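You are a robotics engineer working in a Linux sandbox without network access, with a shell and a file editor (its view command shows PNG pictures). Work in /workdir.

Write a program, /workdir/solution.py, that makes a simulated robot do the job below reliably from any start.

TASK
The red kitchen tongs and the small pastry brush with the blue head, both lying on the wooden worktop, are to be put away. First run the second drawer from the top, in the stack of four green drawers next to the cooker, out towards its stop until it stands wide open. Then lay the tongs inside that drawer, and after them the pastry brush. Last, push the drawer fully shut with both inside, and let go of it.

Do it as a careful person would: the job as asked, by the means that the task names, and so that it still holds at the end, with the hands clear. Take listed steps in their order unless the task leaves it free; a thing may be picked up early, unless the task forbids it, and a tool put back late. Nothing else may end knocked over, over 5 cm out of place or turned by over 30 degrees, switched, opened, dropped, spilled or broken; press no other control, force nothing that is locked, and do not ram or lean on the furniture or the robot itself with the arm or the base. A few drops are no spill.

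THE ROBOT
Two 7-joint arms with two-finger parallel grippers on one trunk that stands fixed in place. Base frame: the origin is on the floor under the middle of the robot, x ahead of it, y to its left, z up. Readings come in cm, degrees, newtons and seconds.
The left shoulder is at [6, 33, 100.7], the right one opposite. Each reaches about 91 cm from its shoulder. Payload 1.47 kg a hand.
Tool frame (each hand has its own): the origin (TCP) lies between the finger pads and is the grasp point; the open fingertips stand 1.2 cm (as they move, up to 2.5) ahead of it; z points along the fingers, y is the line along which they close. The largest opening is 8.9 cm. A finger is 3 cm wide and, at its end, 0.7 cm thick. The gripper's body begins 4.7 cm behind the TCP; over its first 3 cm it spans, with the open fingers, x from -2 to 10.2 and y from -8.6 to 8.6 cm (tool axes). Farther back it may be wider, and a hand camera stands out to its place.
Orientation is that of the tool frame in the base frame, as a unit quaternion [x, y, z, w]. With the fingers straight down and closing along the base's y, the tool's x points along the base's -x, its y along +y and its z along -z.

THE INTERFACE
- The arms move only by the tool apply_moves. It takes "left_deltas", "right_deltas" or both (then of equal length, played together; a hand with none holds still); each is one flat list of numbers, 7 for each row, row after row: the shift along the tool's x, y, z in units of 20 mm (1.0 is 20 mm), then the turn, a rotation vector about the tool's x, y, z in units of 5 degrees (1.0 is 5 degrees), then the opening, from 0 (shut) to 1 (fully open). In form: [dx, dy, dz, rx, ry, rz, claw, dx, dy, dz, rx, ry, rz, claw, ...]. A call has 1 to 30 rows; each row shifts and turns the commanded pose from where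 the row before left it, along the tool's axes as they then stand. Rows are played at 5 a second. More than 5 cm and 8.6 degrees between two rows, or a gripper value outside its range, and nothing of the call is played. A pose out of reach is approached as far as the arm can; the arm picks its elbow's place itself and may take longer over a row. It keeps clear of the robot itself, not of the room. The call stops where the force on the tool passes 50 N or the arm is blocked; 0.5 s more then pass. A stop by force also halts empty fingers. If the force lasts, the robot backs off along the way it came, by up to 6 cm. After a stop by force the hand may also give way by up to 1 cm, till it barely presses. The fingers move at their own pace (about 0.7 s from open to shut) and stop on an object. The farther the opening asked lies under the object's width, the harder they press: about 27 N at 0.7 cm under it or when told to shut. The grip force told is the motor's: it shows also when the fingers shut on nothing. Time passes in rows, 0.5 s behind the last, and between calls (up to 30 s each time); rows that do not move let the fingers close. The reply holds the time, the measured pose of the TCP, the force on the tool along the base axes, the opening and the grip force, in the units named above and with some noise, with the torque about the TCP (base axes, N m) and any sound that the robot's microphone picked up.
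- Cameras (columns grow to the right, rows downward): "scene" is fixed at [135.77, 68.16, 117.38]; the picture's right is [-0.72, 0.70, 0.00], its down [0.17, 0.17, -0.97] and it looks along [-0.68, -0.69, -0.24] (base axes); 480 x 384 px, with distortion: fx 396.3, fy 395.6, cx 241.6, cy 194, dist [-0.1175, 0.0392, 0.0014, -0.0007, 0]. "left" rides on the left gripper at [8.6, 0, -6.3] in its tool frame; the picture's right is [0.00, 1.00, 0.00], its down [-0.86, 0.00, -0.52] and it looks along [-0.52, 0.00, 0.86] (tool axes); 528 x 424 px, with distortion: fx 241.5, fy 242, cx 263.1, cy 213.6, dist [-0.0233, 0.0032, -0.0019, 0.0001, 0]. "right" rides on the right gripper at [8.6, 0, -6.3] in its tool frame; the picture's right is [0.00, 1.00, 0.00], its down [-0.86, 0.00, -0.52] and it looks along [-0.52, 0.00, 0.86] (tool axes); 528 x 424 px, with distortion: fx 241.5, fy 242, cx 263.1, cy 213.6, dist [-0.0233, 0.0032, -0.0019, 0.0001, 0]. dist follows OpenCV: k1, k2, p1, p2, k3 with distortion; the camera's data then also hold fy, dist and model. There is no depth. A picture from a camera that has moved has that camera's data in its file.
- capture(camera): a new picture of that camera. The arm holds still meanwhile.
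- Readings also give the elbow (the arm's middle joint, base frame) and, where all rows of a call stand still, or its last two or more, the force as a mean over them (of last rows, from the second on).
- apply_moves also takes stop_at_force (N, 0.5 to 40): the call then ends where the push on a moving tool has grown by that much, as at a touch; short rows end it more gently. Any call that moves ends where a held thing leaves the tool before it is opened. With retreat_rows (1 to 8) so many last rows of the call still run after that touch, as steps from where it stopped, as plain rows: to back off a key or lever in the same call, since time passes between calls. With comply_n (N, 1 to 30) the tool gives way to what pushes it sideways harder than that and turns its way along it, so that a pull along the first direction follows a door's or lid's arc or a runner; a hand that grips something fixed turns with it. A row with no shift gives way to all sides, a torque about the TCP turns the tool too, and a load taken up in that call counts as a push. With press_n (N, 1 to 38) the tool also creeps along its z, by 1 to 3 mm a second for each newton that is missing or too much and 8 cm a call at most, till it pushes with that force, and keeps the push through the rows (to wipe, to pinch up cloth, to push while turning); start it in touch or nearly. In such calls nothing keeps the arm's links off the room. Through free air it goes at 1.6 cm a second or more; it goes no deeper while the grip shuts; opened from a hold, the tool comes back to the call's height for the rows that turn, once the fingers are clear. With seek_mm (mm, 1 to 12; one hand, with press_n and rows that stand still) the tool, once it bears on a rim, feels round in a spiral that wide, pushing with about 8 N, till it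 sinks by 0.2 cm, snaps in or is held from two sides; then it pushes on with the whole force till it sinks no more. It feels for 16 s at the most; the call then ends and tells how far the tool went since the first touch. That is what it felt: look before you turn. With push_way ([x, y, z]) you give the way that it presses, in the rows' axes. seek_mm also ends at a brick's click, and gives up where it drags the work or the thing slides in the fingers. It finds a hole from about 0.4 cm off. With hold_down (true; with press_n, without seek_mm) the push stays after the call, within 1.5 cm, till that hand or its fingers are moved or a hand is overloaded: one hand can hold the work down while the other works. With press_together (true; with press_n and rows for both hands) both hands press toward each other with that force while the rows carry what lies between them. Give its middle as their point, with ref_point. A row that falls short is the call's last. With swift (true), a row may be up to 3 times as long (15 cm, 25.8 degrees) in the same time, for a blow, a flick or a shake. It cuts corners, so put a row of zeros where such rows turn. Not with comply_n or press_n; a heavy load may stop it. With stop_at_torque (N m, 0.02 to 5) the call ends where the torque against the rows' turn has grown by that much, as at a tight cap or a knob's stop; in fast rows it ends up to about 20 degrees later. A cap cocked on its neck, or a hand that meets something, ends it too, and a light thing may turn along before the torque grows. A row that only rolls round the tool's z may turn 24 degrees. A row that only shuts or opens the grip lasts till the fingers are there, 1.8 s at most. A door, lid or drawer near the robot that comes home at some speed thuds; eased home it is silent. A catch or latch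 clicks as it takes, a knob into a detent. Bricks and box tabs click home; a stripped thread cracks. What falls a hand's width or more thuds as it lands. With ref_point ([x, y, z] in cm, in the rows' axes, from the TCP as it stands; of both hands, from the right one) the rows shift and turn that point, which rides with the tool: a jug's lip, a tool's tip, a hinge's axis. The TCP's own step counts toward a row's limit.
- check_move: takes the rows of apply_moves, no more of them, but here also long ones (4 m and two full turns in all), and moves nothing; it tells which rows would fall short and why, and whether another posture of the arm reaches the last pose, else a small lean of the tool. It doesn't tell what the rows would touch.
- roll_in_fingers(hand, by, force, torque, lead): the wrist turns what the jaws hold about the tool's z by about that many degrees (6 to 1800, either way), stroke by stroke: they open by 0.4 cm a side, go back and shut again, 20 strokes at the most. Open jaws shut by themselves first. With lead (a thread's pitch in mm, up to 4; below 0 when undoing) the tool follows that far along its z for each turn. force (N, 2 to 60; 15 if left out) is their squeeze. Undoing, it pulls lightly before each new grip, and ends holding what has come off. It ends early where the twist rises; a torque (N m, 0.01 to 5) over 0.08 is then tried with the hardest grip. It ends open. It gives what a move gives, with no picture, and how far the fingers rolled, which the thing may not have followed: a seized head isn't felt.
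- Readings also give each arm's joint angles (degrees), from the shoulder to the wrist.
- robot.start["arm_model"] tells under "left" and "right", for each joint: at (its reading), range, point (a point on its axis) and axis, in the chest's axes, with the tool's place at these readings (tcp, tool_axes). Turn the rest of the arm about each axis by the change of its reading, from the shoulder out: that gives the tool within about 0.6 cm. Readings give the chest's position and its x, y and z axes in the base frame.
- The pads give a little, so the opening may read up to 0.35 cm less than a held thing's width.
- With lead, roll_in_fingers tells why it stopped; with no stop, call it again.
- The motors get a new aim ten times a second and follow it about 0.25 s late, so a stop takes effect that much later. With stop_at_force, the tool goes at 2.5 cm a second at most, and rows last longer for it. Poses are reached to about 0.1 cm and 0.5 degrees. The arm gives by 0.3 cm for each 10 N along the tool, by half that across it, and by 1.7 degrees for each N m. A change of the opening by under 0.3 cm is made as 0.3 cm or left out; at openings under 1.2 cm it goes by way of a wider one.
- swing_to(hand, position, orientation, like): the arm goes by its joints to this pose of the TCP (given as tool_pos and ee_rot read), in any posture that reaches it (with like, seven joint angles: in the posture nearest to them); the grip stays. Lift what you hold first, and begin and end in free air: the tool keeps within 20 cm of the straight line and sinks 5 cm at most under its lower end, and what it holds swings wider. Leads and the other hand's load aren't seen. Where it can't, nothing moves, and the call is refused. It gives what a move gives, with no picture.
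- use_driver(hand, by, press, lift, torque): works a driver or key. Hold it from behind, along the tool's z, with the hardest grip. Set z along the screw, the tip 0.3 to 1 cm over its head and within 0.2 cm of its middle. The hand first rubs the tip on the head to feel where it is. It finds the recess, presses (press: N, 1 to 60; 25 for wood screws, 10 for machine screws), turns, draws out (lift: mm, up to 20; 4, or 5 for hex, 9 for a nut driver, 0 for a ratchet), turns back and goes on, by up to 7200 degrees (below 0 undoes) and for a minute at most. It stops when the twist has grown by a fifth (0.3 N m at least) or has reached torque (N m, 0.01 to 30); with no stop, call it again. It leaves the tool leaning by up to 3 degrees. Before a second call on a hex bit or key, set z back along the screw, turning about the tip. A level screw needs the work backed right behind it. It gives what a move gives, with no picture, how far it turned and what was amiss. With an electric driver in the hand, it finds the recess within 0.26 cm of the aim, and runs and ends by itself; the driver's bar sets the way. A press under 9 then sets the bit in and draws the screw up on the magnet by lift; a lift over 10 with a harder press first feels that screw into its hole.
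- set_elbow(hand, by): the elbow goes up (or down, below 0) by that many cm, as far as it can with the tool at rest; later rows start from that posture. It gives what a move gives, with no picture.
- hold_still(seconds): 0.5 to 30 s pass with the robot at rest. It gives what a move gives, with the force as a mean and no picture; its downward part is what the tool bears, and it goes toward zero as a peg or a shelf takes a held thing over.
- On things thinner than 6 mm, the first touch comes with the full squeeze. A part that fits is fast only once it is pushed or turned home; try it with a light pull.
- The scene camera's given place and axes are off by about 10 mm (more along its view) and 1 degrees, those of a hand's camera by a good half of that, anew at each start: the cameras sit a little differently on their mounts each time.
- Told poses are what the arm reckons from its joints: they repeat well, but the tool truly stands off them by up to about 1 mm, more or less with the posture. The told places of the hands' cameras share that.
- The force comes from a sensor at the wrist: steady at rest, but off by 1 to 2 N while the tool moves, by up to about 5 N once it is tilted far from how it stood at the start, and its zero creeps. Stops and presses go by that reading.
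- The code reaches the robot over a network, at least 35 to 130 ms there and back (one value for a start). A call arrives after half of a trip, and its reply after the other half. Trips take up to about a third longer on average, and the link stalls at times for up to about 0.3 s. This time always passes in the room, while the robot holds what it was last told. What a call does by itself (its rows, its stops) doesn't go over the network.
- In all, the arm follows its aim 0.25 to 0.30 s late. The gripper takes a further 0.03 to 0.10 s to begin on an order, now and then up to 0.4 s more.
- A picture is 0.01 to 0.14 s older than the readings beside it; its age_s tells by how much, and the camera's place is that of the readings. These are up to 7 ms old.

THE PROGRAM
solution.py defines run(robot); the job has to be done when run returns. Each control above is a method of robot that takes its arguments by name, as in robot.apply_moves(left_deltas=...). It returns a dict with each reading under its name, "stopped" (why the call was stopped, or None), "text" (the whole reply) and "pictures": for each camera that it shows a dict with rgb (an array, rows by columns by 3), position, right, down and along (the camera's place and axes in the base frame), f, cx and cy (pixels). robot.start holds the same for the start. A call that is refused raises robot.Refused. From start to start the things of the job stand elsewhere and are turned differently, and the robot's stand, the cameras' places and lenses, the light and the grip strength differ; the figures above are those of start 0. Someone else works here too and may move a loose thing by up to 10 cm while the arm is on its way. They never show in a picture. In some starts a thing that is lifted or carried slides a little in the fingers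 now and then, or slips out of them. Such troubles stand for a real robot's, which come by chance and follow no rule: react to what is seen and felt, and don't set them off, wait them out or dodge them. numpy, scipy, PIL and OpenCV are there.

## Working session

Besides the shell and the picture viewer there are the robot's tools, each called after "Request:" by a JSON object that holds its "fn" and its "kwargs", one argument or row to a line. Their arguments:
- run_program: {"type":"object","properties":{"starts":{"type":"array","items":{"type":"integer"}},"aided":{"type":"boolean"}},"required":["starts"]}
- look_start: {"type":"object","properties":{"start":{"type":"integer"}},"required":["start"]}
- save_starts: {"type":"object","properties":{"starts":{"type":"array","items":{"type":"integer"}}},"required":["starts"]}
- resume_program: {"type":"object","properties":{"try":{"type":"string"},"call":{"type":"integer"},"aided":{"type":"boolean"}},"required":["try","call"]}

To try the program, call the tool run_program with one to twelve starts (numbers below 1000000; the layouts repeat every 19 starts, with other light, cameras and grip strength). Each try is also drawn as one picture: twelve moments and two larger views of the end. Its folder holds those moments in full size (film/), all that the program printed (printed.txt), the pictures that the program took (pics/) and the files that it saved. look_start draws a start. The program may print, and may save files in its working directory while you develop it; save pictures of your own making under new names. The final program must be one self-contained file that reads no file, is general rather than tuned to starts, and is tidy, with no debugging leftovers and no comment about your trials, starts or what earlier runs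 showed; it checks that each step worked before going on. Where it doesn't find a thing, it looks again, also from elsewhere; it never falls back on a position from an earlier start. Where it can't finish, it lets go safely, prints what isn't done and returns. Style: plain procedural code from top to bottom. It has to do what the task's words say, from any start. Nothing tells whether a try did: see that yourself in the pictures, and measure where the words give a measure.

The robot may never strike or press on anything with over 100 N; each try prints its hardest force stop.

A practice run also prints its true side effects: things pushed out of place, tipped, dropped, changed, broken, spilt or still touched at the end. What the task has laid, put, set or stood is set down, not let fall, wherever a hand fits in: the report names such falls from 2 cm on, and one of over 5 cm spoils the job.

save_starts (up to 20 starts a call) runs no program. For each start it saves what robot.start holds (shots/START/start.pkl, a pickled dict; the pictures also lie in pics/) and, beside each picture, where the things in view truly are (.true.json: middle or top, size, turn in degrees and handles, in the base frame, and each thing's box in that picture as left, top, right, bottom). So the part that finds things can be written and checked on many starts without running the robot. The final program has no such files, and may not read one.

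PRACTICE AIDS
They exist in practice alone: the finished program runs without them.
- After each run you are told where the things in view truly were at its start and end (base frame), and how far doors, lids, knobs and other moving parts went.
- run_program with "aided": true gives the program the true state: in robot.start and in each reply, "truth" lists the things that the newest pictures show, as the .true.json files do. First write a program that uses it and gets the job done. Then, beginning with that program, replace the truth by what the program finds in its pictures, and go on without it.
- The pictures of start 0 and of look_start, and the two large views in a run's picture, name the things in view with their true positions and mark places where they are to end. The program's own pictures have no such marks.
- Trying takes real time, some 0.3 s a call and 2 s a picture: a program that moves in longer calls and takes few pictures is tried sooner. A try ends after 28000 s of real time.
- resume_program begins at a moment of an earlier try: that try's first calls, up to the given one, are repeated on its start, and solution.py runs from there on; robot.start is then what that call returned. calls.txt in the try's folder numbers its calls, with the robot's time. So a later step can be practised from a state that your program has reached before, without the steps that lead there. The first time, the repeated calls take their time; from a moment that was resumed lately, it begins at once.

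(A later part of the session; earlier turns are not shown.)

```bash
cd /workdir && cat build.sh && wc -l src/*.py && cat src/a_model.py src/b_see.py
```

```text
#!/bin/bash
# build.sh [final]
cd /workdir
if [ "$1" = final ]; then cat src/[a-z]_*.py | grep -v '# DEV$' > solution.py; else cat src/[a-z]_*.py dev/devlog.py > solution.py; fi
python -c "import ast;ast.parse(open('solution.py').read())" && wc -l solution.py
  209 src/a_model.py
  205 src/b_see.py
  261 src/c_plan.py
  216 src/d_choose.py
  116 src/e_move.py
  293 src/f_job.py
 1300 total
"""Put the tongs and the pastry brush away in the second drawer from the top.

Lengths are in cm and poses are 4 x 4 matrices in the robot's base frame.  The
kitchen's frame lies on the floor under the handles of the shut drawers: x points
out of the drawers, y runs along the worktop away from the cooker.  Only shapes
are given here; where the kitchen and the things stand is found in the pictures.
"""
from types import SimpleNamespace

import cv2
import numpy as np
from scipy.optimize import least_squares
from scipy.spatial import cKDTree
from scipy.spatial.transform import Rotation

S = SimpleNamespace()  # what the program knows at the moment; filled by run()

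# ---------------------------------------------------------------- shapes

HANDS = ("left", "right")
UP = np.array([0.0, 0.0, 1.0])
FULL_OPENING = 8.88
HANDLE_OPENING = 3.1
BAR_WIDTHS = (0.6, 2.2)  # the fingers' opening on the handle lies between these
GIVE = 0.02  # by how many cm the arm yields to a newton
WORKTOP_Z = 87.0
DRAWER_FLOOR_Z = 59.2
HANDLE_HEIGHTS = (76.0, 62.4, 48.8, 36.6)
HANDLE_Z = HANDLE_HEIGHTS[1]
DRAWER_TRAVEL = 45.5
DRAWER_INSIDE = np.array([[-53.6, -15.0], [-7.0, 15.0]])

# Boxes are given by two opposite corners.
KITCHEN_BOXES = np.array([
    [[-70, -22, 0], [-4, 260, 84]],       # base units
    [[-70, -22, 83], [0, 260, 87]],       # worktop
    [[-5, -9, 75.2], [0.7, 9, 76.8]],     # top handle
    [[-5, -9, 35], [0.7, 9, 50]],         # lower handles
    [[-5, 19, 0], [-0.5, 65, 83]],        # dishwasher
    [[-5, 24, 62], [3, 60, 68]],          # its handle
    [[-70, -85, 0], [2.5, -22.5, 87]],    # cooker
    [[0, -85, 35], [6.5, -25, 74]],       # its handle and towel
    [[-90, -200, 0], [-59, 260, 250]],    # wall
    [[-70, -80, 134.5], [-18, -17, 250]],  # hood
    [[-70, -80, 141], [-26, 260, 250]],   # wall cupboards
    [[-70, -20, 128], [-42, 260, 250]],   # rail under them
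    [[-44.5, 58.5, 87], [-19.5, 68.5, 99]],  # fruit bowl
    [[-41.5, 54, 87], [-22.5, 73, 101]],
    [[-37, 51, 87], [-27, 76, 99]],
    [[-60, 52, 87], [-40, 80, 116]],      # coffee press and carton
    [[135, -200, 0], [300, 260, 250]],    # far side of the aisle
], float)
DRAWER_BOXES = np.array([
    [[-55, -16.5, 56], [-5.8, 16.5, 59.2]],   # floor
    [[-55, -16.5, 56], [-5.8, -15, 66]],      # sides
    [[-55, 15, 56], [-5.8, 16.5, 66]],
    [[-7, -19.2, 56], [-4, 19.2, 69.4]],      # front
    [[-4, -9, 61.6], [0.7, 9, 63.2]],         # handle
], float)
PLATE_BOX = np.array([[[-13, -46.5, 66.5], [16.3, 46.5, 74]]])
TRUNK_BOXES = np.array([
    [[-13, -46.5, 66.5], [18.5, 46.5, 74]],   # plate, with room to spare
    [[-8, -8, 0], [8, 8, 67]],                # column
    [[-13, -4, 74], [-5, 4, 165]],            # mast
    [[-13, -8, 152], [8, 8, 180]],            # head
    [[-0.5, 26.5, 74], [12.5, 39.5, 94]],     # arm bases
    [[-0.5, -39.5, 74], [12.5, -26.5, 94]],
], float)
# Housing, wrist and camera as balls (x, y, z, radius) in the tool frame.
HAND_BALLS = np.array([
    [0, 2.5, -9.5, 4.4], [0, -2.5, -9.5, 4.4], [0, 0, -14, 5], [0, 0, -19, 5],
    [0, 0, -24.5, 6], [8.9, 0, -7.2, 3.4], [6, 0, -9.5, 2.5], [-4.5, 0, -10, 2.8]])


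def grid(xs, ys, zs):
    """All points with these coordinates."""
    return np.stack(np.meshgrid(xs, ys, zs), -1).reshape(-1, 3).astype(float)


def both_sides(xs, ys, z):
    """Points at (x, y, z) and their mirror images at -y."""
    xs, ys, zs = np.broadcast_arrays(xs, ys, z)
    return np.vstack([np.column_stack([xs, side * ys, zs]) for side in (1, -1)])


def tongs_arms(xs, z, outward=0.0):
    xs = np.asarray(xs, float)
    return both_sides(xs, 1.72 + 0.118 * xs + outward, z)


def brush_outline(outward):
    xs = np.arange(-9.5, 4.1, 0.9)
    return both_sides(xs, 0.83 + 0.09 * np.maximum(xs, 0) + outward, 0.7)


def handle_bow(z, outward=0.0):
    ys = np.array([0.7, 2.1, 3.5, 4.9, 6.2, 7.3, 7.7, 7.8])
    xs = np.array([0, -0.03, -0.1, -0.25, -0.5, -1.2, -2.3, -3.4])
    return both_sides(xs, ys + outward, z)


def handle_marks(heights):
    return [
        ("brass", 1.0, np.vstack([handle_bow(z + d) for z in heights for d in (-0.25, 0.25)])),
        ("brass", -0.7, np.vstack([handle_bow(z + d)[[0, 1, 2, 3, 8, 9, 10, 11]]
                                   for z in heights for d in (-2.0, 2.0)])),
        ("brass", -0.3, np.vstack([handle_bow(z, 1.6)[[5, 6, 7, 13, 14, 15]] for z in heights]))]


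# A mark is (colour, weight, points): that colour speaks for or against a pose there.
KITCHEN_MARKS = [
    ("wood", 1.0, grid([-2, -12, -28], np.arange(-19, 62, 10), [87])),
    ("wood", -0.7, grid([9, 18], np.arange(-20, 62, 16), [87])),
    ("wood", -0.5, grid([-4, -14, -28], [-26, -36], [88])),
    ("green", 1.0, grid([-4], [-15, -11, 11, 15], [22, 32, 43, 56, 69, 78])),
    ("green", -0.7, grid([-3], [23, 32, 45, -26, -35], [25, 45, 70]))]
SEAMS = grid([-4], [-18, -15, -12, 12, 15, 18], [69.45, 55.8, 42.25])
STACK_MARKS = handle_marks(HANDLE_HEIGHTS) + [
    ("seam", 0.4, np.vstack([SEAMS, grid([-4], [-19.3], np.arange(30, 76, 9))])),
    ("green", 0.3, grid([-4], [-13, 0, 13], [28, 43, 56, 69]))]

# A thing's frame lies on its support, under its balance point, with x along it.
# A grip is (x, y, heading, width, width when gripped, greatest sideways lean, cost).
# Those that cost WEAK_GRIP or more only serve to bring a thing nearer on the worktop.
WEAK_GRIP = 2.0
TONGS = SimpleNamespace(
    name="tongs", colour="red", height=3.0, finger_gap=0.25,
    boxes=np.array([[[-12.5, -1.5, 0], [-5, 1.5, 4.5]], [[-5, -2.4, 0], [3, 2.4, 4.5]],
                    [[3, -3.7, 0], [15.2, 3.7, 4.5]]]),
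    outline=tongs_arms(np.linspace(-12.5, 15.2, 9), 0, 0.5),
    marks=[("red", 0.65, np.vstack([tongs_arms(np.arange(-9, 4.6, 1.5), z) for z in (1.0, 2.0)])),
           ("red", 0.35, np.vstack([tongs_arms([10, 11.5, 13, 14.3], 1.5), [[-11, 0, 2.8]]])),
           ("red", -0.4, np.vstack([tongs_arms([5.7, 7, 8.5, 16], 1.5), [[-14, 0, 1.5]]])),
           ("red", -0.6, np.vstack([tongs_arms(np.arange(-10, 15, 4), 1.5, 2.2),
                                    grid([5, 8, 11, 14], [0], [1.5])]))],
    grips=np.array([
        [0, 0, 0, 4.2, 1.2, 22, 0], [-2, 0, 0, 4.0, 1.2, 22, 0.8], [2, 0, 0, 4.6, 1.2, 22, 0.8],
        [-5, 0, 0, 3.4, 1.3, 22, 2], [-8, 0, 0, 2.8, 1.4, 22, 2.5], [4, 0, 0, 5.0, 1.2, 22, 2],
        [7, 2.55, 7, 1.2, 0.5, 22, 3.5], [7, -2.55, -7, 1.2, 0.5, 22, 3.5],
        [12, 3.15, 7, 1.8, 0.5, 22, 4], [12, -3.15, -7, 1.8, 0.5, 22, 4]]))
BRUSH = SimpleNamespace(
    name="pastry brush", colour="blue", height=1.2, finger_gap=0.0,
    boxes=np.array([[[-10.3, -1.2, 0], [4.3, 1.2, 2.7]], [[4.3, -1.8, 0], [10.3, 1.8, 2.7]]]),
    outline=both_sides(np.linspace(-10.3, 10.3, 7), [0.9, 0.9, 0.9, -2.0, 1.8, 1.8, 1.8], 0),
    marks=[("blue", 0.7, grid([4.7, 6, 7.3, 8.6, 9.8], [-1.4, 0, 1.4], [0.8])),
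           ("blue", -0.7, np.vstack([both_sides([5, 6.5, 8, 9.5], 2.4, 0.8),
                                     grid([3.5, 11], [-1.2, 0, 1.2], [0.8])])),
           ("edge", 0.6, brush_outline(0.0)),
           ("edge", -0.3, brush_outline(1.3)),
           ("edge", -0.15, grid(np.arange(-8, 3.1, 1.5), [0], [1.0])),
           ("spot", 0.12, np.array([[-9.35, 0, 0.9]]))],
    grips=np.array([
        [6, 0, 0, 3.6, 3.6, 8, 0], [5.2, 0, 0, 3.6, 3.6, 8, 0.3], [8, 0, 0, 3.6, 3.6, 8, 0.6],
        [1.5, 0, 0, 2.6, 2.3, 2, 2.5], [-3, 0, 0, 2.0, 1.7, 2, 3], [-7.5, 0, 0, 2.0, 1.7, 2, 3.5]]))


# ---------------------------------------------------------------- poses

def make_pose(position, rotation):
    position, rotation = np.asarray(position, float), np.asarray(rotation, float)
    shape = np.broadcast_shapes(position.shape[:-1], rotation.shape[:-2])
    pose = np.tile(np.eye(4), shape + (1, 1))
    pose[..., :3, :3], pose[..., :3, 3] = rotation, position
    return pose


def shift(x=0.0, y=0.0, z=0.0):
    return make_pose(np.stack(np.broadcast_arrays(x, y, z), -1), np.eye(3))


def turn(axis, degrees):
    vectors = np.radians(np.asarray(degrees, float))[..., None] * np.eye(3)["xyz".index(axis)]
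    return make_pose(np.zeros(3), Rotation.from_rotvec(vectors).as_matrix())


def flat_pose(x, y, z, heading):
    return shift(x, y, z) @ turn("z", heading)


def inverse(pose):
    return np.linalg.inv(pose)


def place(pose, points):
    """Points (..., n, 3) of the pose's frame in the frame that the pose is given in."""
    return np.asarray(points) @ np.swapaxes(pose[..., :3, :3], -1, -2) + pose[..., None, :3, 3]


def heading_of(pose):
    return np.degrees(np.arctan2(pose[..., 1, 0], pose[..., 0, 0]))


def difference(a, b):
    """The shift and the turn (a rotation vector) from pose a to pose b, in base axes."""
    spin = Rotation.from_matrix(b[..., :3, :3] @ np.swapaxes(a[..., :3, :3], -1, -2))
    return b[..., :3, 3] - a[..., :3, 3], spin.as_rotvec()


def apart(a, b):
    """How many cm and degrees lie between two poses."""
    way, spin = difference(a, b)
    return np.linalg.norm(way, axis=-1), np.degrees(np.linalg.norm(spin, axis=-1))


def between(a, b, part):
    way, spin = difference(a, b)
    return make_pose(a[..., :3, 3] + part * way,
                     Rotation.from_rotvec(part * spin).as_matrix() @ a[..., :3, :3])


# ---------------------------------------------------------------- seeing

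def ramp(values, low, high):
    return np.clip((values - low) / (high - low), 0, 1).astype(np.float32)


def colour_maps(rgb):
    """For each colour that matters, how well every pixel shows it (0 to 1)."""
    logs = np.log(cv2.GaussianBlur(rgb.astype(np.float32), (0, 0), 0.7) + 4)
    warm, yellow, light = logs[..., 0] - logs[..., 1], logs[..., 1] - logs[..., 2], logs[..., 1]
    around = np.log(cv2.medianBlur(rgb, 31).astype(np.float32) + 4)
    glow = warm + yellow - (around[..., 0] - around[..., 2])
    shine = light - around[..., 1]
    slope = np.hypot(cv2.Sobel(light, cv2.CV_32F, 1, 0), cv2.Sobel(light, cv2.CV_32F, 0, 1)) / 8
    hollow = cv2.morphologyEx(np.ascontiguousarray(light), cv2.MORPH_BLACKHAT, np.ones((13, 13)))
    return {
        "wood": ramp(yellow, 0.16, 0.23) * ramp(warm, 0.08, 0.14) * ramp(light, 4.2, 4.5),
        "green": ramp(yellow - warm, 0.05, 0.1) * ramp(warm, 0.2, 0.13) * ramp(light, 5.2, 5.0),
        "red": ramp(warm - 0.6 * yellow, 0.3, 0.7),
        "blue": ramp(yellow, -0.04, -0.22) * ramp(light, 3.2, 3.6),
        "brass": np.maximum(ramp(glow, 0.08, 0.35), ramp(shine, 0.35, 0.7)),
        "edge": slope / (slope + 0.025),
        "seam": ramp(cv2.GaussianBlur(hollow, (0, 0), 0.8), 0.04, 0.25),
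        "spot": ramp(cv2.GaussianBlur(hollow, (0, 0), 1.0), 0.1, 0.5)}


def make_view(camera, picture):
    axes = np.column_stack([picture["right"], picture["down"], picture["along"]])
    return SimpleNamespace(
        camera=camera, maps=colour_maps(picture["rgb"]),
        told=make_pose(picture["position"], Rotation.from_matrix(axes).as_matrix()),
        lens=np.array([[picture["f"], 0, picture["cx"]],
                       [0, picture.get("fy", picture["f"]), picture["cy"]], [0, 0, 1]]),
        dist=np.array(picture.get("dist", np.zeros(5)), float))


def mount_error(values):
    return make_pose(values[:3], Rotation.from_rotvec(np.radians(values[3:])).as_matrix())


def camera_pose(view):
    return view.told @ mount_error(S.mount[view.camera])


def pixel_rays(view, pixels):
    """Unit rays through these pixels, in the camera's axes."""
    flat = cv2.undistortPoints(np.reshape(pixels, (-1, 1, 2)).astype(float), view.lens, view.dist)
    rays = np.column_stack([flat.reshape(-1, 2), np.ones(len(flat))])
    return rays / np.linalg.norm(rays, axis=1, keepdims=True)


def project(view, points):
    """Pixel columns and rows of points in the camera's frame; far outside if not in view."""
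    depth = np.maximum(points[..., 2], 1e-3)
    x, y = np.clip(points[..., 0] / depth, -2, 2), np.clip(points[..., 1] / depth, -2, 2)
    k1, k2, p1, p2, k3 = view.dist
    r = x * x + y * y
    scale = 1 + r * (k1 + r * (k2 + r * k3))
    column = view.lens[0, 0] * (x * scale + 2 * p1 * x * y + p2 * (r + 2 * x * x)) + view.lens[0, 2]
    row = view.lens[1, 1] * (y * scale + p1 * (r + 2 * y * y) + 2 * p2 * x * y) + view.lens[1, 2]
    return np.where(points[..., 2] > 2, column, -99).astype(np.float32), row.astype(np.float32)


def ray_misses(values, pairs):
    """By how many pixels the rays of matched features pass each other, given a mount error."""
    error, misses = mount_error(values), []
    for first, second, rays_a, rays_b in pairs:
        a, b = first.told @ error, second.told @ error
        base = (a[:3, 3] - b[:3, 3]) / np.linalg.norm(a[:3, 3] - b[:3, 3])
        ray_b = rays_b @ b[:3, :3].T
        normal_a, normal_b = np.cross(base, rays_a @ a[:3, :3].T), np.cross(base, ray_b)
        size = np.sqrt((normal_a ** 2).sum(1) + (normal_b ** 2).sum(1)) + 1e-6
        misses.append(first.lens[0, 0] * (normal_a * ray_b).sum(1) / size)
    return np.concatenate(misses)


def mount_misfit(values, pairs, scale):
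    """Ray misses with little weight on false matches, and the size of the error itself."""
    misses = ray_misses(values, pairs)
    damped = np.sign(misses) * 0.4 * np.sqrt(np.log1p((misses / scale) ** 2))
    return np.concatenate([damped, values])


def calibrate(view, rgb):
    """Refine how a hand's camera sits on its mount from features shared with earlier views."""
    hand = view.camera
    sift = cv2.SIFT_create(1200, contrastThreshold=0.012, enable_precise_upscale=True)
    features, view.codes = sift.detectAndCompute(cv2.cvtColor(rgb, cv2.COLOR_RGB2GRAY), None)
    if len(features) < 20:
        return
    view.rays = pixel_rays(view, [feature.pt for feature in features])
    for other in S.views[hand]:
        if apart(view.told, other.told)[0] < 5:
            continue
        matches = [(m.queryIdx, m.trainIdx)
                   for m, rival in cv2.BFMatcher().knnMatch(view.codes, other.codes, k=2)
                   if m.distance < 0.75 * rival.distance]
        ours, theirs = np.array(matches, int).reshape(-1, 2).T
        rays_a, rays_b = view.rays[ours], other.rays[theirs]
        usable = np.linalg.norm(rays_a - rays_b, axis=1) > 0.02  # not on the gripper itself
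        usable &= abs(ray_misses(S.mount[hand], [(view, other, rays_a, rays_b)])) < 12
        if usable.sum() >= 12:
            chosen = S.rng.permutation(np.flatnonzero(usable))[:60]
            S.pairs[hand].append((view, other, rays_a[chosen], rays_b[chosen]))
    S.views[hand].append(view)
    if not S.pairs[hand]:
        return
    for scale in (3.0, 1.0, 0.4):
        fit = least_squares(mount_misfit, S.mount[hand], args=(S.pairs[hand], scale))
        S.mount[hand] = fit.x
    S.doubt[hand] = 0.5 * np.sqrt(np.diag(np.linalg.inv(fit.jac.T @ fit.jac))).max()


def agreement(views, marks, poses):
    """How well the marks, laid at each of the poses, agree with the views."""
    total = np.zeros(len(poses))
    for view in views:
        seen_from_camera = inverse(camera_pose(view)) @ poses
        for colour, weight, points in marks:
            columns, rows = project(view, place(seen_from_camera, points))
            total += weight * cv2.remap(view.maps[colour], columns, rows, cv2.INTER_LINEAR).mean(1)
    return total / len(views)


def refine(views, marks, poses, size, degrees, rounds=9):
    """Slide and turn each pose on its level to agree better; give the best one and its score."""
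    count, tries = len(poses), 60
    for step in 0.72 ** np.arange(rounds):
        x, y, heading = S.rng.normal(size=(3, count * tries)) * step * [[size], [size], [degrees]]
        nudges = flat_pose(x, y, 0, heading).reshape(count, tries, 4, 4)
        nudges[:, 0] = np.eye(4)
        options = poses[:, None] @ nudges
        scores = agreement(views, marks, options.reshape(-1, 4, 4)).reshape(count, tries)
        poses = options[np.arange(count), scores.argmax(1)]
    best = scores.max(1).argmax()
    return poses[best], scores[best].max()


def search(views, marks, guesses, size, degrees):
    """Refine the best guess of every heading; give the best outcome and its score."""
    scores = agreement(views, marks, guesses)
    sectors = heading_of(guesses) // 24
    leaders = [np.where(sectors == sector, scores, -9).argmax() for sector in np.unique(sectors)]
    return refine(views, marks, guesses[leaders], size, degrees)


def spot_kitchen(views):
    """The kitchen's rough pose, from the worktop's wood and the drawers' green."""
    out, along, heading = grid(np.arange(25, 110, 7), np.arange(-98, 99, 7), np.arange(0, 360, 6)).T
    return search(views, KITCHEN_MARKS, inverse(flat_pose(out, along, 0, heading)), 4, 4)


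def spot_stack(views, near):
    """The kitchen's exact pose, from the four handles."""
    x, y, heading = grid(np.arange(-12, 12, 0.7), np.arange(-15, 16, 1.5), np.arange(-15, 16, 3)).T
    guesses = near @ flat_pose(x, y, 0, heading)
    leaders = np.argsort(-agreement(views, STACK_MARKS, guesses))[:6]
    return refine(views, STACK_MARKS, guesses[leaders], 0.7, 2, rounds=12)


def spot_drawer(views):
    """How far the second drawer's handle stands out, and the score of that."""
    outs = np.arange(-1.5, DRAWER_TRAVEL + 2, 0.1)
    scores = agreement(views, handle_marks([HANDLE_Z]), S.kitchen @ shift(outs))
    return outs[scores.argmax()], scores.max()


def in_drawer(points, margin):
    """Whether points of the base frame lie over the drawer's floor, that far from its walls."""
    local = place(inverse(S.kitchen @ shift(S.opened)), points)[..., :2]
    return ((local > DRAWER_INSIDE[0] + margin) & (local < DRAWER_INSIDE[1] - margin)).all(-1)


def on_worktop(points, margin):
    x, y, _ = np.moveaxis(place(inverse(S.kitchen), points), -1, 0)
    return (x > -60 + margin) & (x < -margin) & (y > -32 + margin) & (y < 62 - margin)


def spot_thing(views, thing):
    """The pose of a thing on the worktop or on the drawer's floor, and its score."""
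    best = None, 0.0
    model = thing.marks[0][2]
    for level, supports in ((WORKTOP_Z, on_worktop), (DRAWER_FLOOR_Z, in_drawer)):
        spots = [np.zeros((0, 3))]
        for view in views:
            rows, columns = np.nonzero(view.maps[thing.colour] > 0.5)
            if len(rows):
                camera = camera_pose(view)
                rays = pixel_rays(view, np.column_stack([columns, rows])) @ camera[:3, :3].T
                reach = (level + thing.height / 2 - camera[2, 3]) / np.minimum(rays[:, 2], -1e-6)
                points = (camera[:3, 3] + reach[:, None] * rays)[reach > 0]
                spots.append(points[supports(points, -3)])
        spots = np.vstack(spots)
        if len(spots) < 5:
            continue
        count = 12000
        x, y, _ = S.rng.choice(spots, count).T
        model_x, model_y, _ = S.rng.choice(model, count).T
        guesses = flat_pose(x, y, level, S.rng.uniform(-180, 180, count)) @ shift(-model_x, -model_y)
        pose, score = search(views, thing.marks, guesses, 0.8, 5)
        if score > best[1]:
            best = pose, score
    return best
```

```bash
cd /workdir && cat src/c_plan.py src/d_choose.py
```

```text
# ---------------------------------------------------------------- planning

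# The joint angles that plans keep within, well inside the arm's own ranges.
JOINTS_LOW = np.radians([-158, -95, -150, 36, -155, -60, -155])
JOINTS_HIGH = np.radians([158, 98, 150, 160, 155, 135, 155])
ARM_RADII = np.array([7.5, 7.5, 6, 8, 9.5, 7, 7, 10])
DOWN = turn("y", 180)
HANDLE = SimpleNamespace(name="handle")


def other(hand):
    return HANDS[hand == "left"]


def other_thing(thing):
    return BRUSH if thing is TONGS else TONGS


def make_arm(start, hand):
    """The arm's joint axes, and a stock of postures from which to look for others."""
    model = start["arm_model"][hand]
    chest = make_pose(start["chest position"], np.transpose(start["chest axes"]))
    axes = np.array(model["axis"]) @ chest[:3, :3].T
    tool_axes = Rotation.from_matrix(np.transpose(model["tool_axes"])).as_matrix()
    arm = SimpleNamespace(
        zero=np.radians(model["at"]), points=place(chest, model["point"]),
        axes=axes / np.linalg.norm(axes, axis=1, keepdims=True),
        tool=chest @ make_pose(model["tcp"], tool_axes))
    stock = S.rng.uniform(np.radians([-130, -60, -90, 40, -130, -20, 0]),
                          np.radians([130, 95, 90, 155, 130, 130, 0]), (60000, 7))
    poses = forward(arm, stock)[0]
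    useful = (poses[:, 2, 2] < -0.2) & (poses[:, 0, 3] > 0)
    arm.stock, arm.stock_poses = stock[useful], poses[useful]
    arm.index = cKDTree(wrist_and_tip(arm.stock_poses))
    return arm


def wrist_and_tip(poses):
    return place(poses, [[0, 0, -24.7], [0, 0, 0]]).reshape(poses.shape[:-2] + (6,))


def forward(arm, joints):
    """Tool poses, and the points and axes of the joints, for rows of joint angles."""
    rotation, offset = np.tile(np.eye(3), (len(joints), 1, 1)), np.zeros((len(joints), 3))
    points, axes = [], []
    for point, axis, angles in zip(arm.points, arm.axes, (joints - arm.zero).T):
        points.append(rotation @ point + offset)
        axes.append(rotation @ axis)
        rotation = rotation @ Rotation.from_rotvec(angles[:, None] * axis).as_matrix()
        offset = points[-1] - rotation @ point
    return make_pose(offset, rotation) @ arm.tool, np.stack(points, 1), np.stack(axes, 1)


def solve(arm, joints, goals, steps):
    """Bring the tool to the goals by the least joint motion; also tell where that worked."""
    for _ in range(steps):
        poses, points, axes = forward(arm, joints)
        way, spin = difference(poses, goals)
        effect = np.concatenate([np.cross(axes, poses[:, None, :3, 3] - points) / 100, axes], 2)
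        wanted = np.concatenate([way / 100, spin], 1)[:, :, None]
        square = np.swapaxes(effect, 1, 2) @ effect + 2e-5 * np.eye(6)
        change = (effect @ np.linalg.solve(square, wanted))[:, :, 0]
        joints = joints + change / np.maximum(1, abs(change).max(1, keepdims=True) / 0.4)
    cm, degrees = apart(forward(arm, joints)[0], goals)
    allowed = ((joints > JOINTS_LOW) & (joints < JOINTS_HIGH)).all(1)
    return joints, allowed & (cm < 0.15) & (degrees < 0.5)


def first_guesses(arm, goals, count):
    """For each goal that many stock postures near it, with the last joint turned to suit."""
    nearest = arm.index.query(wrist_and_tip(goals), count)[1]
    roll = heading_of(inverse(arm.stock_poses[nearest]) @ goals[:, None])
    joints = arm.stock[nearest]
    joints[..., 6] = np.radians(roll) * np.sign(arm.axes[6] @ arm.tool[:3, 2])
    return joints.reshape(-1, 7)


def within_reach(arm, poses):
    x, y, z = np.moveaxis(place(inverse(poses), arm.points[:1])[..., 0, :], -1, 0)
    return np.hypot(z + 24.7, np.hypot(x, y) - 7.6) < 64.4


def fingertips(opening):
    """The outer corners of the fingertips in the tool frame."""
    opening = np.asarray(opening, float)[..., None]
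    ahead = np.sqrt(5.5 ** 2 - (opening / 2 - 0.894) ** 2) - 3.0
    across = (opening / 2 + 0.7) * [1, 1, -1, -1]
    return np.stack(np.broadcast_arrays([1.5, -1.5, 1.5, -1.5], across, ahead), -1)


def hand_balls(poses, opening):
    """Centres and radii of balls that cover the gripper but for its fingertips."""
    sides = np.array([1, -1, 1, -1])
    across = sides * (np.asarray(opening, float)[..., None] / 2 + [1.7, 1.7, 2, 2])
    knuckles = np.stack(np.broadcast_arrays(0, across, [-4, -4, -6.7, -6.7]), -1)
    centres = np.concatenate([place(poses, HAND_BALLS[:, :3]), place(poses, knuckles)], -2)
    return centres, np.append(HAND_BALLS[:, 3], [1.7, 1.7, 2.2, 2.2])


def arm_balls(points, axes):
    """Centres of balls with ARM_RADII that cover the arm from the wrist to the shoulder."""
    shoulder, upper, elbow, wrist = np.moveaxis(points[:, 1:5], 1, 0)
    back = axes[:, 4] * np.sign(((elbow - wrist) * axes[:, 4]).sum(1))[:, None]
    return np.stack([wrist + cm * back for cm in (0, 7, 15, 24)]
                    + [elbow, (shoulder + 3 * upper) / 4, (shoulder + upper) / 2, shoulder], 1)


def all_balls(hand, joints):
    poses, points, axes = forward(S.arms[hand], joints[None])
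    centres, radii = hand_balls(poses[0], FULL_OPENING)
    return np.vstack([centres, arm_balls(points, axes)[0]]), np.append(radii, ARM_RADII)


def box_distance(points, frame, boxes):
    """Distance from each point to the nearest of the boxes, which are given in that frame."""
    x, y, z = np.moveaxis(place(inverse(frame), points), -1, 0).astype(np.float32)
    nearest = np.inf
    for low, high in boxes.astype(np.float32):
        nearest = np.minimum(nearest, sum((values - np.clip(values, a, b)) ** 2
                                          for values, a, b in zip((x, y, z), low, high)))
    return np.sqrt(nearest)


def ball_gaps(centres, radii, other_centres, other_radii):
    gaps = np.linalg.norm(centres[..., :, None, :] - other_centres[..., None, :, :], axis=-1)
    return (gaps - other_radii - np.reshape(radii, (-1, 1))).min((-1, -2))


def room(hand, centres, radii, opened, handled):
    """The least gap from these balls to all but the thing handled; the other arm is at rest."""
    furniture = [(S.kitchen, KITCHEN_BOXES), (S.kitchen @ shift(opened),
                 DRAWER_BOXES[:-1] if handled is HANDLE else DRAWER_BOXES)]
    things = [(thing.pose, thing.boxes) for thing in (TONGS, BRUSH)
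              if thing.pose is not None and handled is not thing and handled is not HANDLE]
    gaps = [box_distance(centres, *solid) - S.vague for solid in furniture]
    gaps += [box_distance(centres, *solid) for solid in things + [(np.eye(4), TRUNK_BOXES)]]
    return np.minimum((np.min(gaps, 0) - radii).min(-1),
                      ball_gaps(centres, radii, *S.parked[other(hand)]) - 1)


def hand_room(hand, poses, opening, opened, handled=None, load=None):
    """The room round the gripper's body, and that round its fingertips and its load.

    Fingertips and load may bear on a support, so they count as a little higher than they are.
    """
    tips = place(poses, fingertips(opening))
    if load is not None:
        tips = np.concatenate([tips, place(poses, load)], -2)
    return (room(hand, *hand_balls(poses, opening), opened, handled),
            room(hand, tips + 1.5 * UP, 0.0, opened, handled))


def arm_room(hand, joints, opened):
    """The tool poses, and the room round the arm and between the gripper and the upper arm."""
    poses, points, axes = forward(S.arms[hand], joints)
    centres = arm_balls(points, axes)
    folded = ball_gaps(*hand_balls(poses, FULL_OPENING), centres[:, -3:], ARM_RADII[-3:])
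    return poses, np.minimum(room(hand, centres[:, :-2], ARM_RADII[:-2], opened, HANDLE), folded)


def strain(joints):
    """A cost that grows towards the ends of the joints' ranges and with a twisted arm."""
    spare = np.minimum(joints - JOINTS_LOW, JOINTS_HIGH - joints)
    return (np.clip(1 - spare / 0.4, 0, 1) ** 2).sum(-1) + 0.3 * joints[..., 2] ** 2


def want_of_room(gap):
    return 0.4 * np.clip(4 - gap, 0, 4)


def follow_routes(hand, routes, opening, opened=None, handled=None, load=None, starts=None):
    """Work out how the arm would follow routes of tool poses, from the starts or any posture.

    Gives the numbers of the routes that it can follow (one for each way to do so), the
    joint angles along them, and costs for strain and for want of room.
    """
    arm, count, length = S.arms[hand], len(routes), routes.shape[1]
    opened = np.broadcast_to(S.opened if opened is None else opened, length)
    opening = np.broadcast_to(opening, count)
    which = np.flatnonzero(within_reach(arm, routes).all(1))
    tightest = np.full(count, np.inf)
    for step in reversed(range(length)):
        body, tips = hand_room(hand, routes[which, step], opening[which], opened[step], handled,
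                               None if load is None else load[which])
        tightest[which] = np.minimum(tightest[which], body)
        which = which[(body > 0.8) & (tips > 0.6)]
    if starts is not None:
        track = starts[which, None]
    elif len(which):
        track = first_guesses(arm, routes[which, 0], 8)[:, None]
        which = np.repeat(which, 8)
    tightest, worst = tightest[which], np.zeros(len(which))
    for step in range(length):
        if not len(which):
            return which, np.zeros((0, length, 7)), np.zeros(0)
        joints, good = solve(arm, track[:, -1], routes[which, step], 4 if step else 8)
        gap = arm_room(hand, joints, opened[step])[1]
        good &= (gap > 1.0) & ((abs(joints - track[:, -1]).max(1) < 0.5) | (step == 0))
        track = np.concatenate([track, joints[:, None]], 1)[good]
        tightest, worst = np.minimum(tightest, gap)[good], np.maximum(worst, strain(joints))[good]
        which = which[good]
    return which, track[:, 1:], worst + want_of_room(tightest)


def travel_cost(hand, goals):
    return 0.15 * np.linalg.norm((goals - joints_of(hand)) * [2, 2, 1.5, 1.5, 1, 1, 0.7], axis=-1)


def best_route(hands, routes, costs, opening, opened=None, handled=None):
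    """The cheapest way for one of the hands to follow one of the routes, or None."""
    ways = []
    for hand in hands:
        order = np.argsort(costs[hand])
        order = order[within_reach(S.arms[hand], routes[order]).all(1)]
        for first in range(0, len(order), 120):
            batch = order[first:first + 120]
            which, track, extra = follow_routes(hand, routes[batch], opening, opened, handled)
            if len(which):
                total = costs[hand][batch[which]] + extra + travel_cost(hand, track[:, 0])
                best = total.argmin()
                ways.append(SimpleNamespace(hand=hand, route=routes[batch[which[best]]],
                                            track=track[best], cost=total[best]))
                break
    return min(ways, key=lambda way: way.cost, default=None)


def make_routes(corners, steps):
    """Routes of poses (route, step, 4, 4) through the corners, with so many steps a leg."""
    corners = np.broadcast_arrays(*corners)
    poses = [corners[0]]
    for a, b, count in zip(corners, corners[1:], steps):
        poses += [between(a, b, part / count) for part in range(1, count + 1)]
    return np.stack(poses, 1)


def free_path(hand, start, goal, opening):
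    """Postures between which the arm can swing straight from start to goal, or None."""
    def clearance(joints):
        poses, gap = arm_room(hand, joints.reshape(-1, 7), S.opened)
        gaps = np.min([gap, *hand_room(hand, poses, opening, S.opened)], 0)
        return gaps.reshape(joints.shape[:-1])

    at_start, at_goal = clearance(np.array([start, goal])) - 0.5
    parts = np.linspace(0, 3, 43)
    blend = np.maximum(0, 1 - abs(parts[:, None] - np.arange(4)))
    for spread in (0, 0.15, 0.25, 0.35, 0.5, 0.5, 0.7, 0.7, 0.9, 0.9, 0.5, 0.7):
        count = 120 if spread else 1
        corners = np.tile(np.linspace(start, goal, 4), (count, 1, 1))
        detour = S.rng.normal(size=(count, 1, 7)) + 0.6 * S.rng.normal(size=(count, 2, 7))
        if spread:
            corners[:, 1:3] = np.clip(corners[:, 1:3] + spread * detour, JOINTS_LOW, JOINTS_HIGH)
        paths = blend @ corners
        from_start, to_goal = (abs(paths - end)[..., :6].max(-1) for end in (start, goal))
        needed = np.minimum(4, np.minimum(at_start + 6 * from_start, at_goal + 6 * to_goal))
        clear = (clearance(paths) >= needed).all(1)
        if clear.any():
            lengths = np.linalg.norm(np.diff(corners, axis=1), axis=2).sum(1)
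            return corners[np.where(clear, lengths, np.inf).argmin()] if spread else [start, goal]
    return None


def spread_round(limit, count):
    """Random values within the limit either way, many of them small."""
    return S.rng.uniform(-limit, limit, count) * S.rng.choice([0.2, 0.6, 1, 1], count)


def plan_rest(hand):
    """A posture with the hand high up at its own side."""
    count = 300
    x, y, z = S.rng.uniform([22, 38, 104], [36, 52, 114], (count, 3)).T
    side = 1 if hand == "left" else -1
    poses = flat_pose(x, side * y, z, S.rng.uniform(-180, 180, count)) @ DOWN
    return best_route([hand], poses[:, None], {hand: np.hypot(x - 30, y - 46) / 15}, FULL_OPENING)


def plan_look(hands, point, side, nearest):
    """A way to see the point from about that side (kitchen axes), unlike earlier looks."""
    count = 3000
    heading, spin = S.rng.uniform(-180, 180, (2, count))
    lean, distance = S.rng.uniform([0, nearest], [60, nearest + 30], (count, 2)).T
    ray = np.array([-0.63, 0, 0.777])  # passes well clear of the fingers
    poses = (shift(*point) @ turn("z", heading) @ turn("y", lean) @ turn("z", spin) @ DOWN
             @ shift(*(-np.array([8.6, 0, -6.3]) - distance[:, None] * ray).T))
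    facing = -(poses[:, :3, :3] @ ray) @ (S.kitchen[:3, :3] @ side) / np.linalg.norm(side)
    cost = (np.degrees(np.arccos(np.clip(facing, -1, 1))) / 25) ** 2 + (distance - nearest) / 10
    costs = {}
    for hand in hands:
        alike = [np.clip(1 - apart(poses, earlier)[1] / 55, 0, 1) for earlier in S.looks[hand][-4:]]
        costs[hand] = cost + 3 * np.max(alike, 0, initial=0) + 1.0 * (hand != S.busy)
    return best_route(hands, poses[:, None], costs, FULL_OPENING)


def free_travel():
    """How far the drawer can come out: to its stop, or until it nears the robot's own plate."""
    outs = np.linspace(0, DRAWER_TRAVEL, 200)
    fronts = place(S.kitchen @ shift(outs), grid([-4], np.linspace(-19.2, 19.2, 40), [68]))
    free = box_distance(fronts, np.eye(4), PLATE_BOX).min(1) > 0
    return outs[np.logical_and.accumulate(free)].max(initial=0)


def plan_slide(start, end):
    """A way to take the handle, move it from one opening to another, and leave it."""
    count = 4000
    tilt, yaw, along = S.rng.uniform([35, -42, -2.5], [58, 42, 2.5], (count, 3)).T
    rolling = S.rng.uniform(0, 22, count) * (S.rng.random(count) < 0.3)
    facing = turn("y", -90) @ turn("z", 90) @ turn("y", yaw) @ turn("z", S.rng.choice([0, 180], count))
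    first, last = (S.kitchen @ shift(out + 0.2, along, HANDLE_Z)
                   @ turn("y", -tilt - rolling * out / DRAWER_TRAVEL) @ facing @ shift(z=-0.8)
                   for out in (start, end))
    routes = make_routes([first @ shift(z=-5), first, last, last @ shift(z=-5)], [1, 10, 1])
    opened = np.concatenate([[start], np.linspace(start, end, 11), [end]])
    cost = ((tilt - 46) / 12) ** 2 + (yaw / 32) ** 2 + abs(along) / 4 + rolling / 6
    return best_route(HANDS, routes, dict.fromkeys(HANDS, cost), HANDLE_OPENING, opened, HANDLE)


def select(table, rows):
    return SimpleNamespace(**{name: column[rows] for name, column in vars(table).items()})


def random_grips(thing, count, weak):
    """Grips on the thing: tool poses in its frame before and after the fingers line it up."""
    choices = thing.grips[weak | (thing.grips[:, -1] < WEAK_GRIP)]
    x, y, heading, width, shut, top_roll, cost = S.rng.choice(choices, count).T
    pitch, roll = spread_round(62 if weak else 52, count), top_roll * spread_round(1, count)
    skew = spread_round(50 if weak else 10, count)
    slanted = (width + 3 * np.sin(np.radians(abs(skew)))) / np.cos(np.radians(skew))
    opening = np.minimum(FULL_OPENING, slanted + 3 + 0.01 * abs(pitch))
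    lean = turn("x", roll) @ turn("y", pitch) @ DOWN @ turn("z", S.rng.choice([0, 180], count))
    lean = shift(*(-2 * lean[:, :3, 2] * [1, 1, 0]).T) @ lean
    depths = -place(lean, fingertips(np.linspace(opening, shut, 5)))[..., 2].min(-1)
    height = depths.max(0) + thing.finger_gap
    grips = SimpleNamespace(
        before=flat_pose(x, y, height, heading + skew) @ lean,
        after=flat_pose(x, y, height, heading) @ lean,
        opening=opening, spare=height - depths[0],
        widths=np.column_stack([0.5 * shut, shut + slanted - width + 1]),
        cost=cost + (pitch / 32) ** 2 + 2.5 * (roll / top_roll) ** 2 + 0.3 * (skew / 8) ** 2)
    return select(grips, opening > slanted + 2)


def on_top(pose):
    return pose[2, 3] > WORKTOP_Z - 1


def hover_over(grasp):
    return shift(z=4) @ grasp @ shift(z=-7)


def gap_to_other(thing, places):
    rival = other_thing(thing)
    if rival.pose is None:
        return np.full(len(places), np.inf)
    return box_distance(place(places, thing.outline), rival.pose, rival.boxes).min(1)


def floor_places(thing, most):
    """At most so many places on the open part of the drawer's floor, and their gaps to its walls."""
    out, along, heading = S.rng.uniform([3, -12, -180], [S.opened - 9, 12, 180], (60000, 3)).T
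    local = flat_pose(out, along, DRAWER_FLOOR_Z, heading)
    x, y, _ = np.moveaxis(place(local, thing.outline), -1, 0)
    front, side = DRAWER_INSIDE[1]
    gaps = np.min([x - 0.7, S.opened + front - x, side - abs(y)], 0).min(1)
    kept = np.flatnonzero(gaps > 1.6)[:most]
    return S.kitchen @ local[kept], gaps[kept]


def drawer_places(thing, raised=0.0):
    """Places in the drawer, and costs that favour room round them and room left for the brush."""
    places, gaps = floor_places(thing, 800 if thing is TONGS else 8000)
    places = shift(z=raised) @ places
    gaps = np.minimum(gaps, gap_to_other(thing, places) + 0.7 + raised)
    places, costs = places[gaps > 1.6], 0.25 * np.clip(4.5 - gaps[gaps > 1.6], 0, 3) ** 2
    if thing is TONGS and len(places):
        outlines = place(floor_places(BRUSH, 600)[0], BRUSH.outline)
        free = np.array([(box_distance(outlines, pose, TONGS.boxes).min(1) > 2).mean() for pose in places])
        costs += np.log((free.max() + 0.002) / (free + 0.002))
    return places, costs


def awkwardness(poses):
    """How hard it is to grip a thing at these poses from straight above."""
    ways = [poses[..., :2, 3] - S.arms[hand].points[0, :2] for hand in HANDS]
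    beyond = np.min([abs(np.linalg.norm(way, axis=-1) - 55) for way in ways], 0) - 8
    return np.maximum(beyond, 0) / 2


def worktop_places(thing):
    """Handier places on the worktop, and their costs."""
    out, along, heading = S.rng.uniform([-35, -15, -180], [-5, 52, 180], (6000, 3)).T
    local = flat_pose(out, along, WORKTOP_Z, heading)
    x, y, _ = np.moveaxis(place(local, thing.outline), -1, 0)
    places = S.kitchen @ local
    cm, degrees = apart(thing.pose, places)
    good = (x.max(1) < 1) & (y.min(1) > -20) & (gap_to_other(thing, places) > 5)
    good &= awkwardness(places) < awkwardness(thing.pose) - 1.5
    return places[good], (awkwardness(places) + cm / 25 + degrees / 90)[good]


def carry_corners(lifted, targets):
    """Poses that a lifted thing passes on its way: low over the worktop, then over the drawer."""
    over = targets.copy()
    over[:, 2, 3] = lifted[:, 2, 3]
    gate = between(lifted, over, 0.6)
    if over[0, 2, 3] > targets[0, 2, 3] + 20:
        along = np.clip((inverse(S.kitchen) @ lifted[0])[1, 3], -8, 8)
        gate[:, :3, 3] = place(S.kitchen, [[-5, along, over[0, 2, 3]]])
    return np.array([lifted, gate, over, shift(z=3) @ targets, targets])


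def plan_onward(hand, thing, picks, targets, target_costs):
    """The cheapest way to go on from one of the picks to one of the targets, or None."""
    pick, target = S.rng.integers([len(picks.cost), len(targets)], size=(10000, 2)).T
    lifted = picks.lifted[pick] @ inverse(picks.after[pick])
    corners = carry_corners(lifted, targets[target]) @ picks.after[pick]
    body, tips = hand_room(hand, corners[-1], picks.opening[pick], S.opened, thing)
    usable = within_reach(S.arms[hand], corners).all(0) & (body > 0.8) & (tips > 0.6)
    if on_top(targets[0]):  # it has to stay up there even if the fingers don't line it up
        usable &= on_worktop((corners[-1] @ inverse(picks.before[pick]))[:, :3, 3], 4)
    costs = picks.cost[pick] + target_costs[target] + apart(lifted, targets[target])[1] / 150
    order = np.argsort(costs + want_of_room(body))
    order = order[usable[order]]
    chosen = np.concatenate([order[:150], order[150::len(order) // 150 + 1]])
    if not len(chosen):
        return None
    pick, target = pick[chosen], target[chosen]
    routes = make_routes(corners[:, chosen], [9, 6, 6, 1])
    done, _, extra = follow_routes(
        hand, routes, picks.opening[pick], handled=thing, starts=picks.track[pick, -1],
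        load=place(inverse(picks.after[pick]), thing.outline))
    if not len(done):
        return None
    costs = costs[chosen[done]] + extra
    best = done[costs.argmin()]
    job = select(picks, pick[best])
    job.hand, job.cost, job.route = hand, costs.min(), routes[best]
    job.source, job.target = thing.pose, targets[target[best]]
    return job


def plan_carry(thing, targets, target_costs, weak):
    """The cheapest way to pick the thing up and lay it at one of the targets, or None."""
    if not len(targets):
        return None
    grips = random_grips(thing, 40000 if weak else 8000, weak)
    grasps = thing.pose @ grips.before
    grips.lifted = shift(z=3.5 if on_top(thing.pose) else 12) @ grasps
    routes = make_routes([hover_over(grasps), shift(z=4) @ grasps, grasps, grips.lifted], [2, 1, 1])
    jobs = []
    for hand in HANDS:
        order = np.argsort(grips.cost)
        order = order[within_reach(S.arms[hand], routes[order]).all(1)]
        found = []
        for batch in np.array_split(order, np.cumsum([120, 120, 240, 480, 960]))[:-1]:
            which, track, extra = follow_routes(hand, routes[batch], grips.opening[batch], handled=thing)
            if len(which):
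                picks = select(grips, batch[which])
                picks.track, picks.cost = track, picks.cost + extra + travel_cost(hand, track[:, 0])
                job = plan_onward(hand, thing, picks, targets, target_costs)
                found += [job] if job else []
            if found and (len(found) == 3 or found[-1].cost < 4):
                break
        jobs += found
    return min(jobs, key=lambda job: job.cost, default=None)


def plan_job(thing):
    """Carry the thing into the drawer if that goes well, else first to a handier place.

    Only where the drawer's floor has no room left does it go on top of the other thing.
    """
    direct = plan_carry(thing, *drawer_places(thing), weak=False)
    if direct and direct.cost < 7:
        return direct
    nearer = on_top(thing.pose) and plan_carry(thing, *worktop_places(thing), weak=True)
    return nearer or direct or plan_carry(thing, *drawer_places(thing, raised=3.8), weak=False)
```

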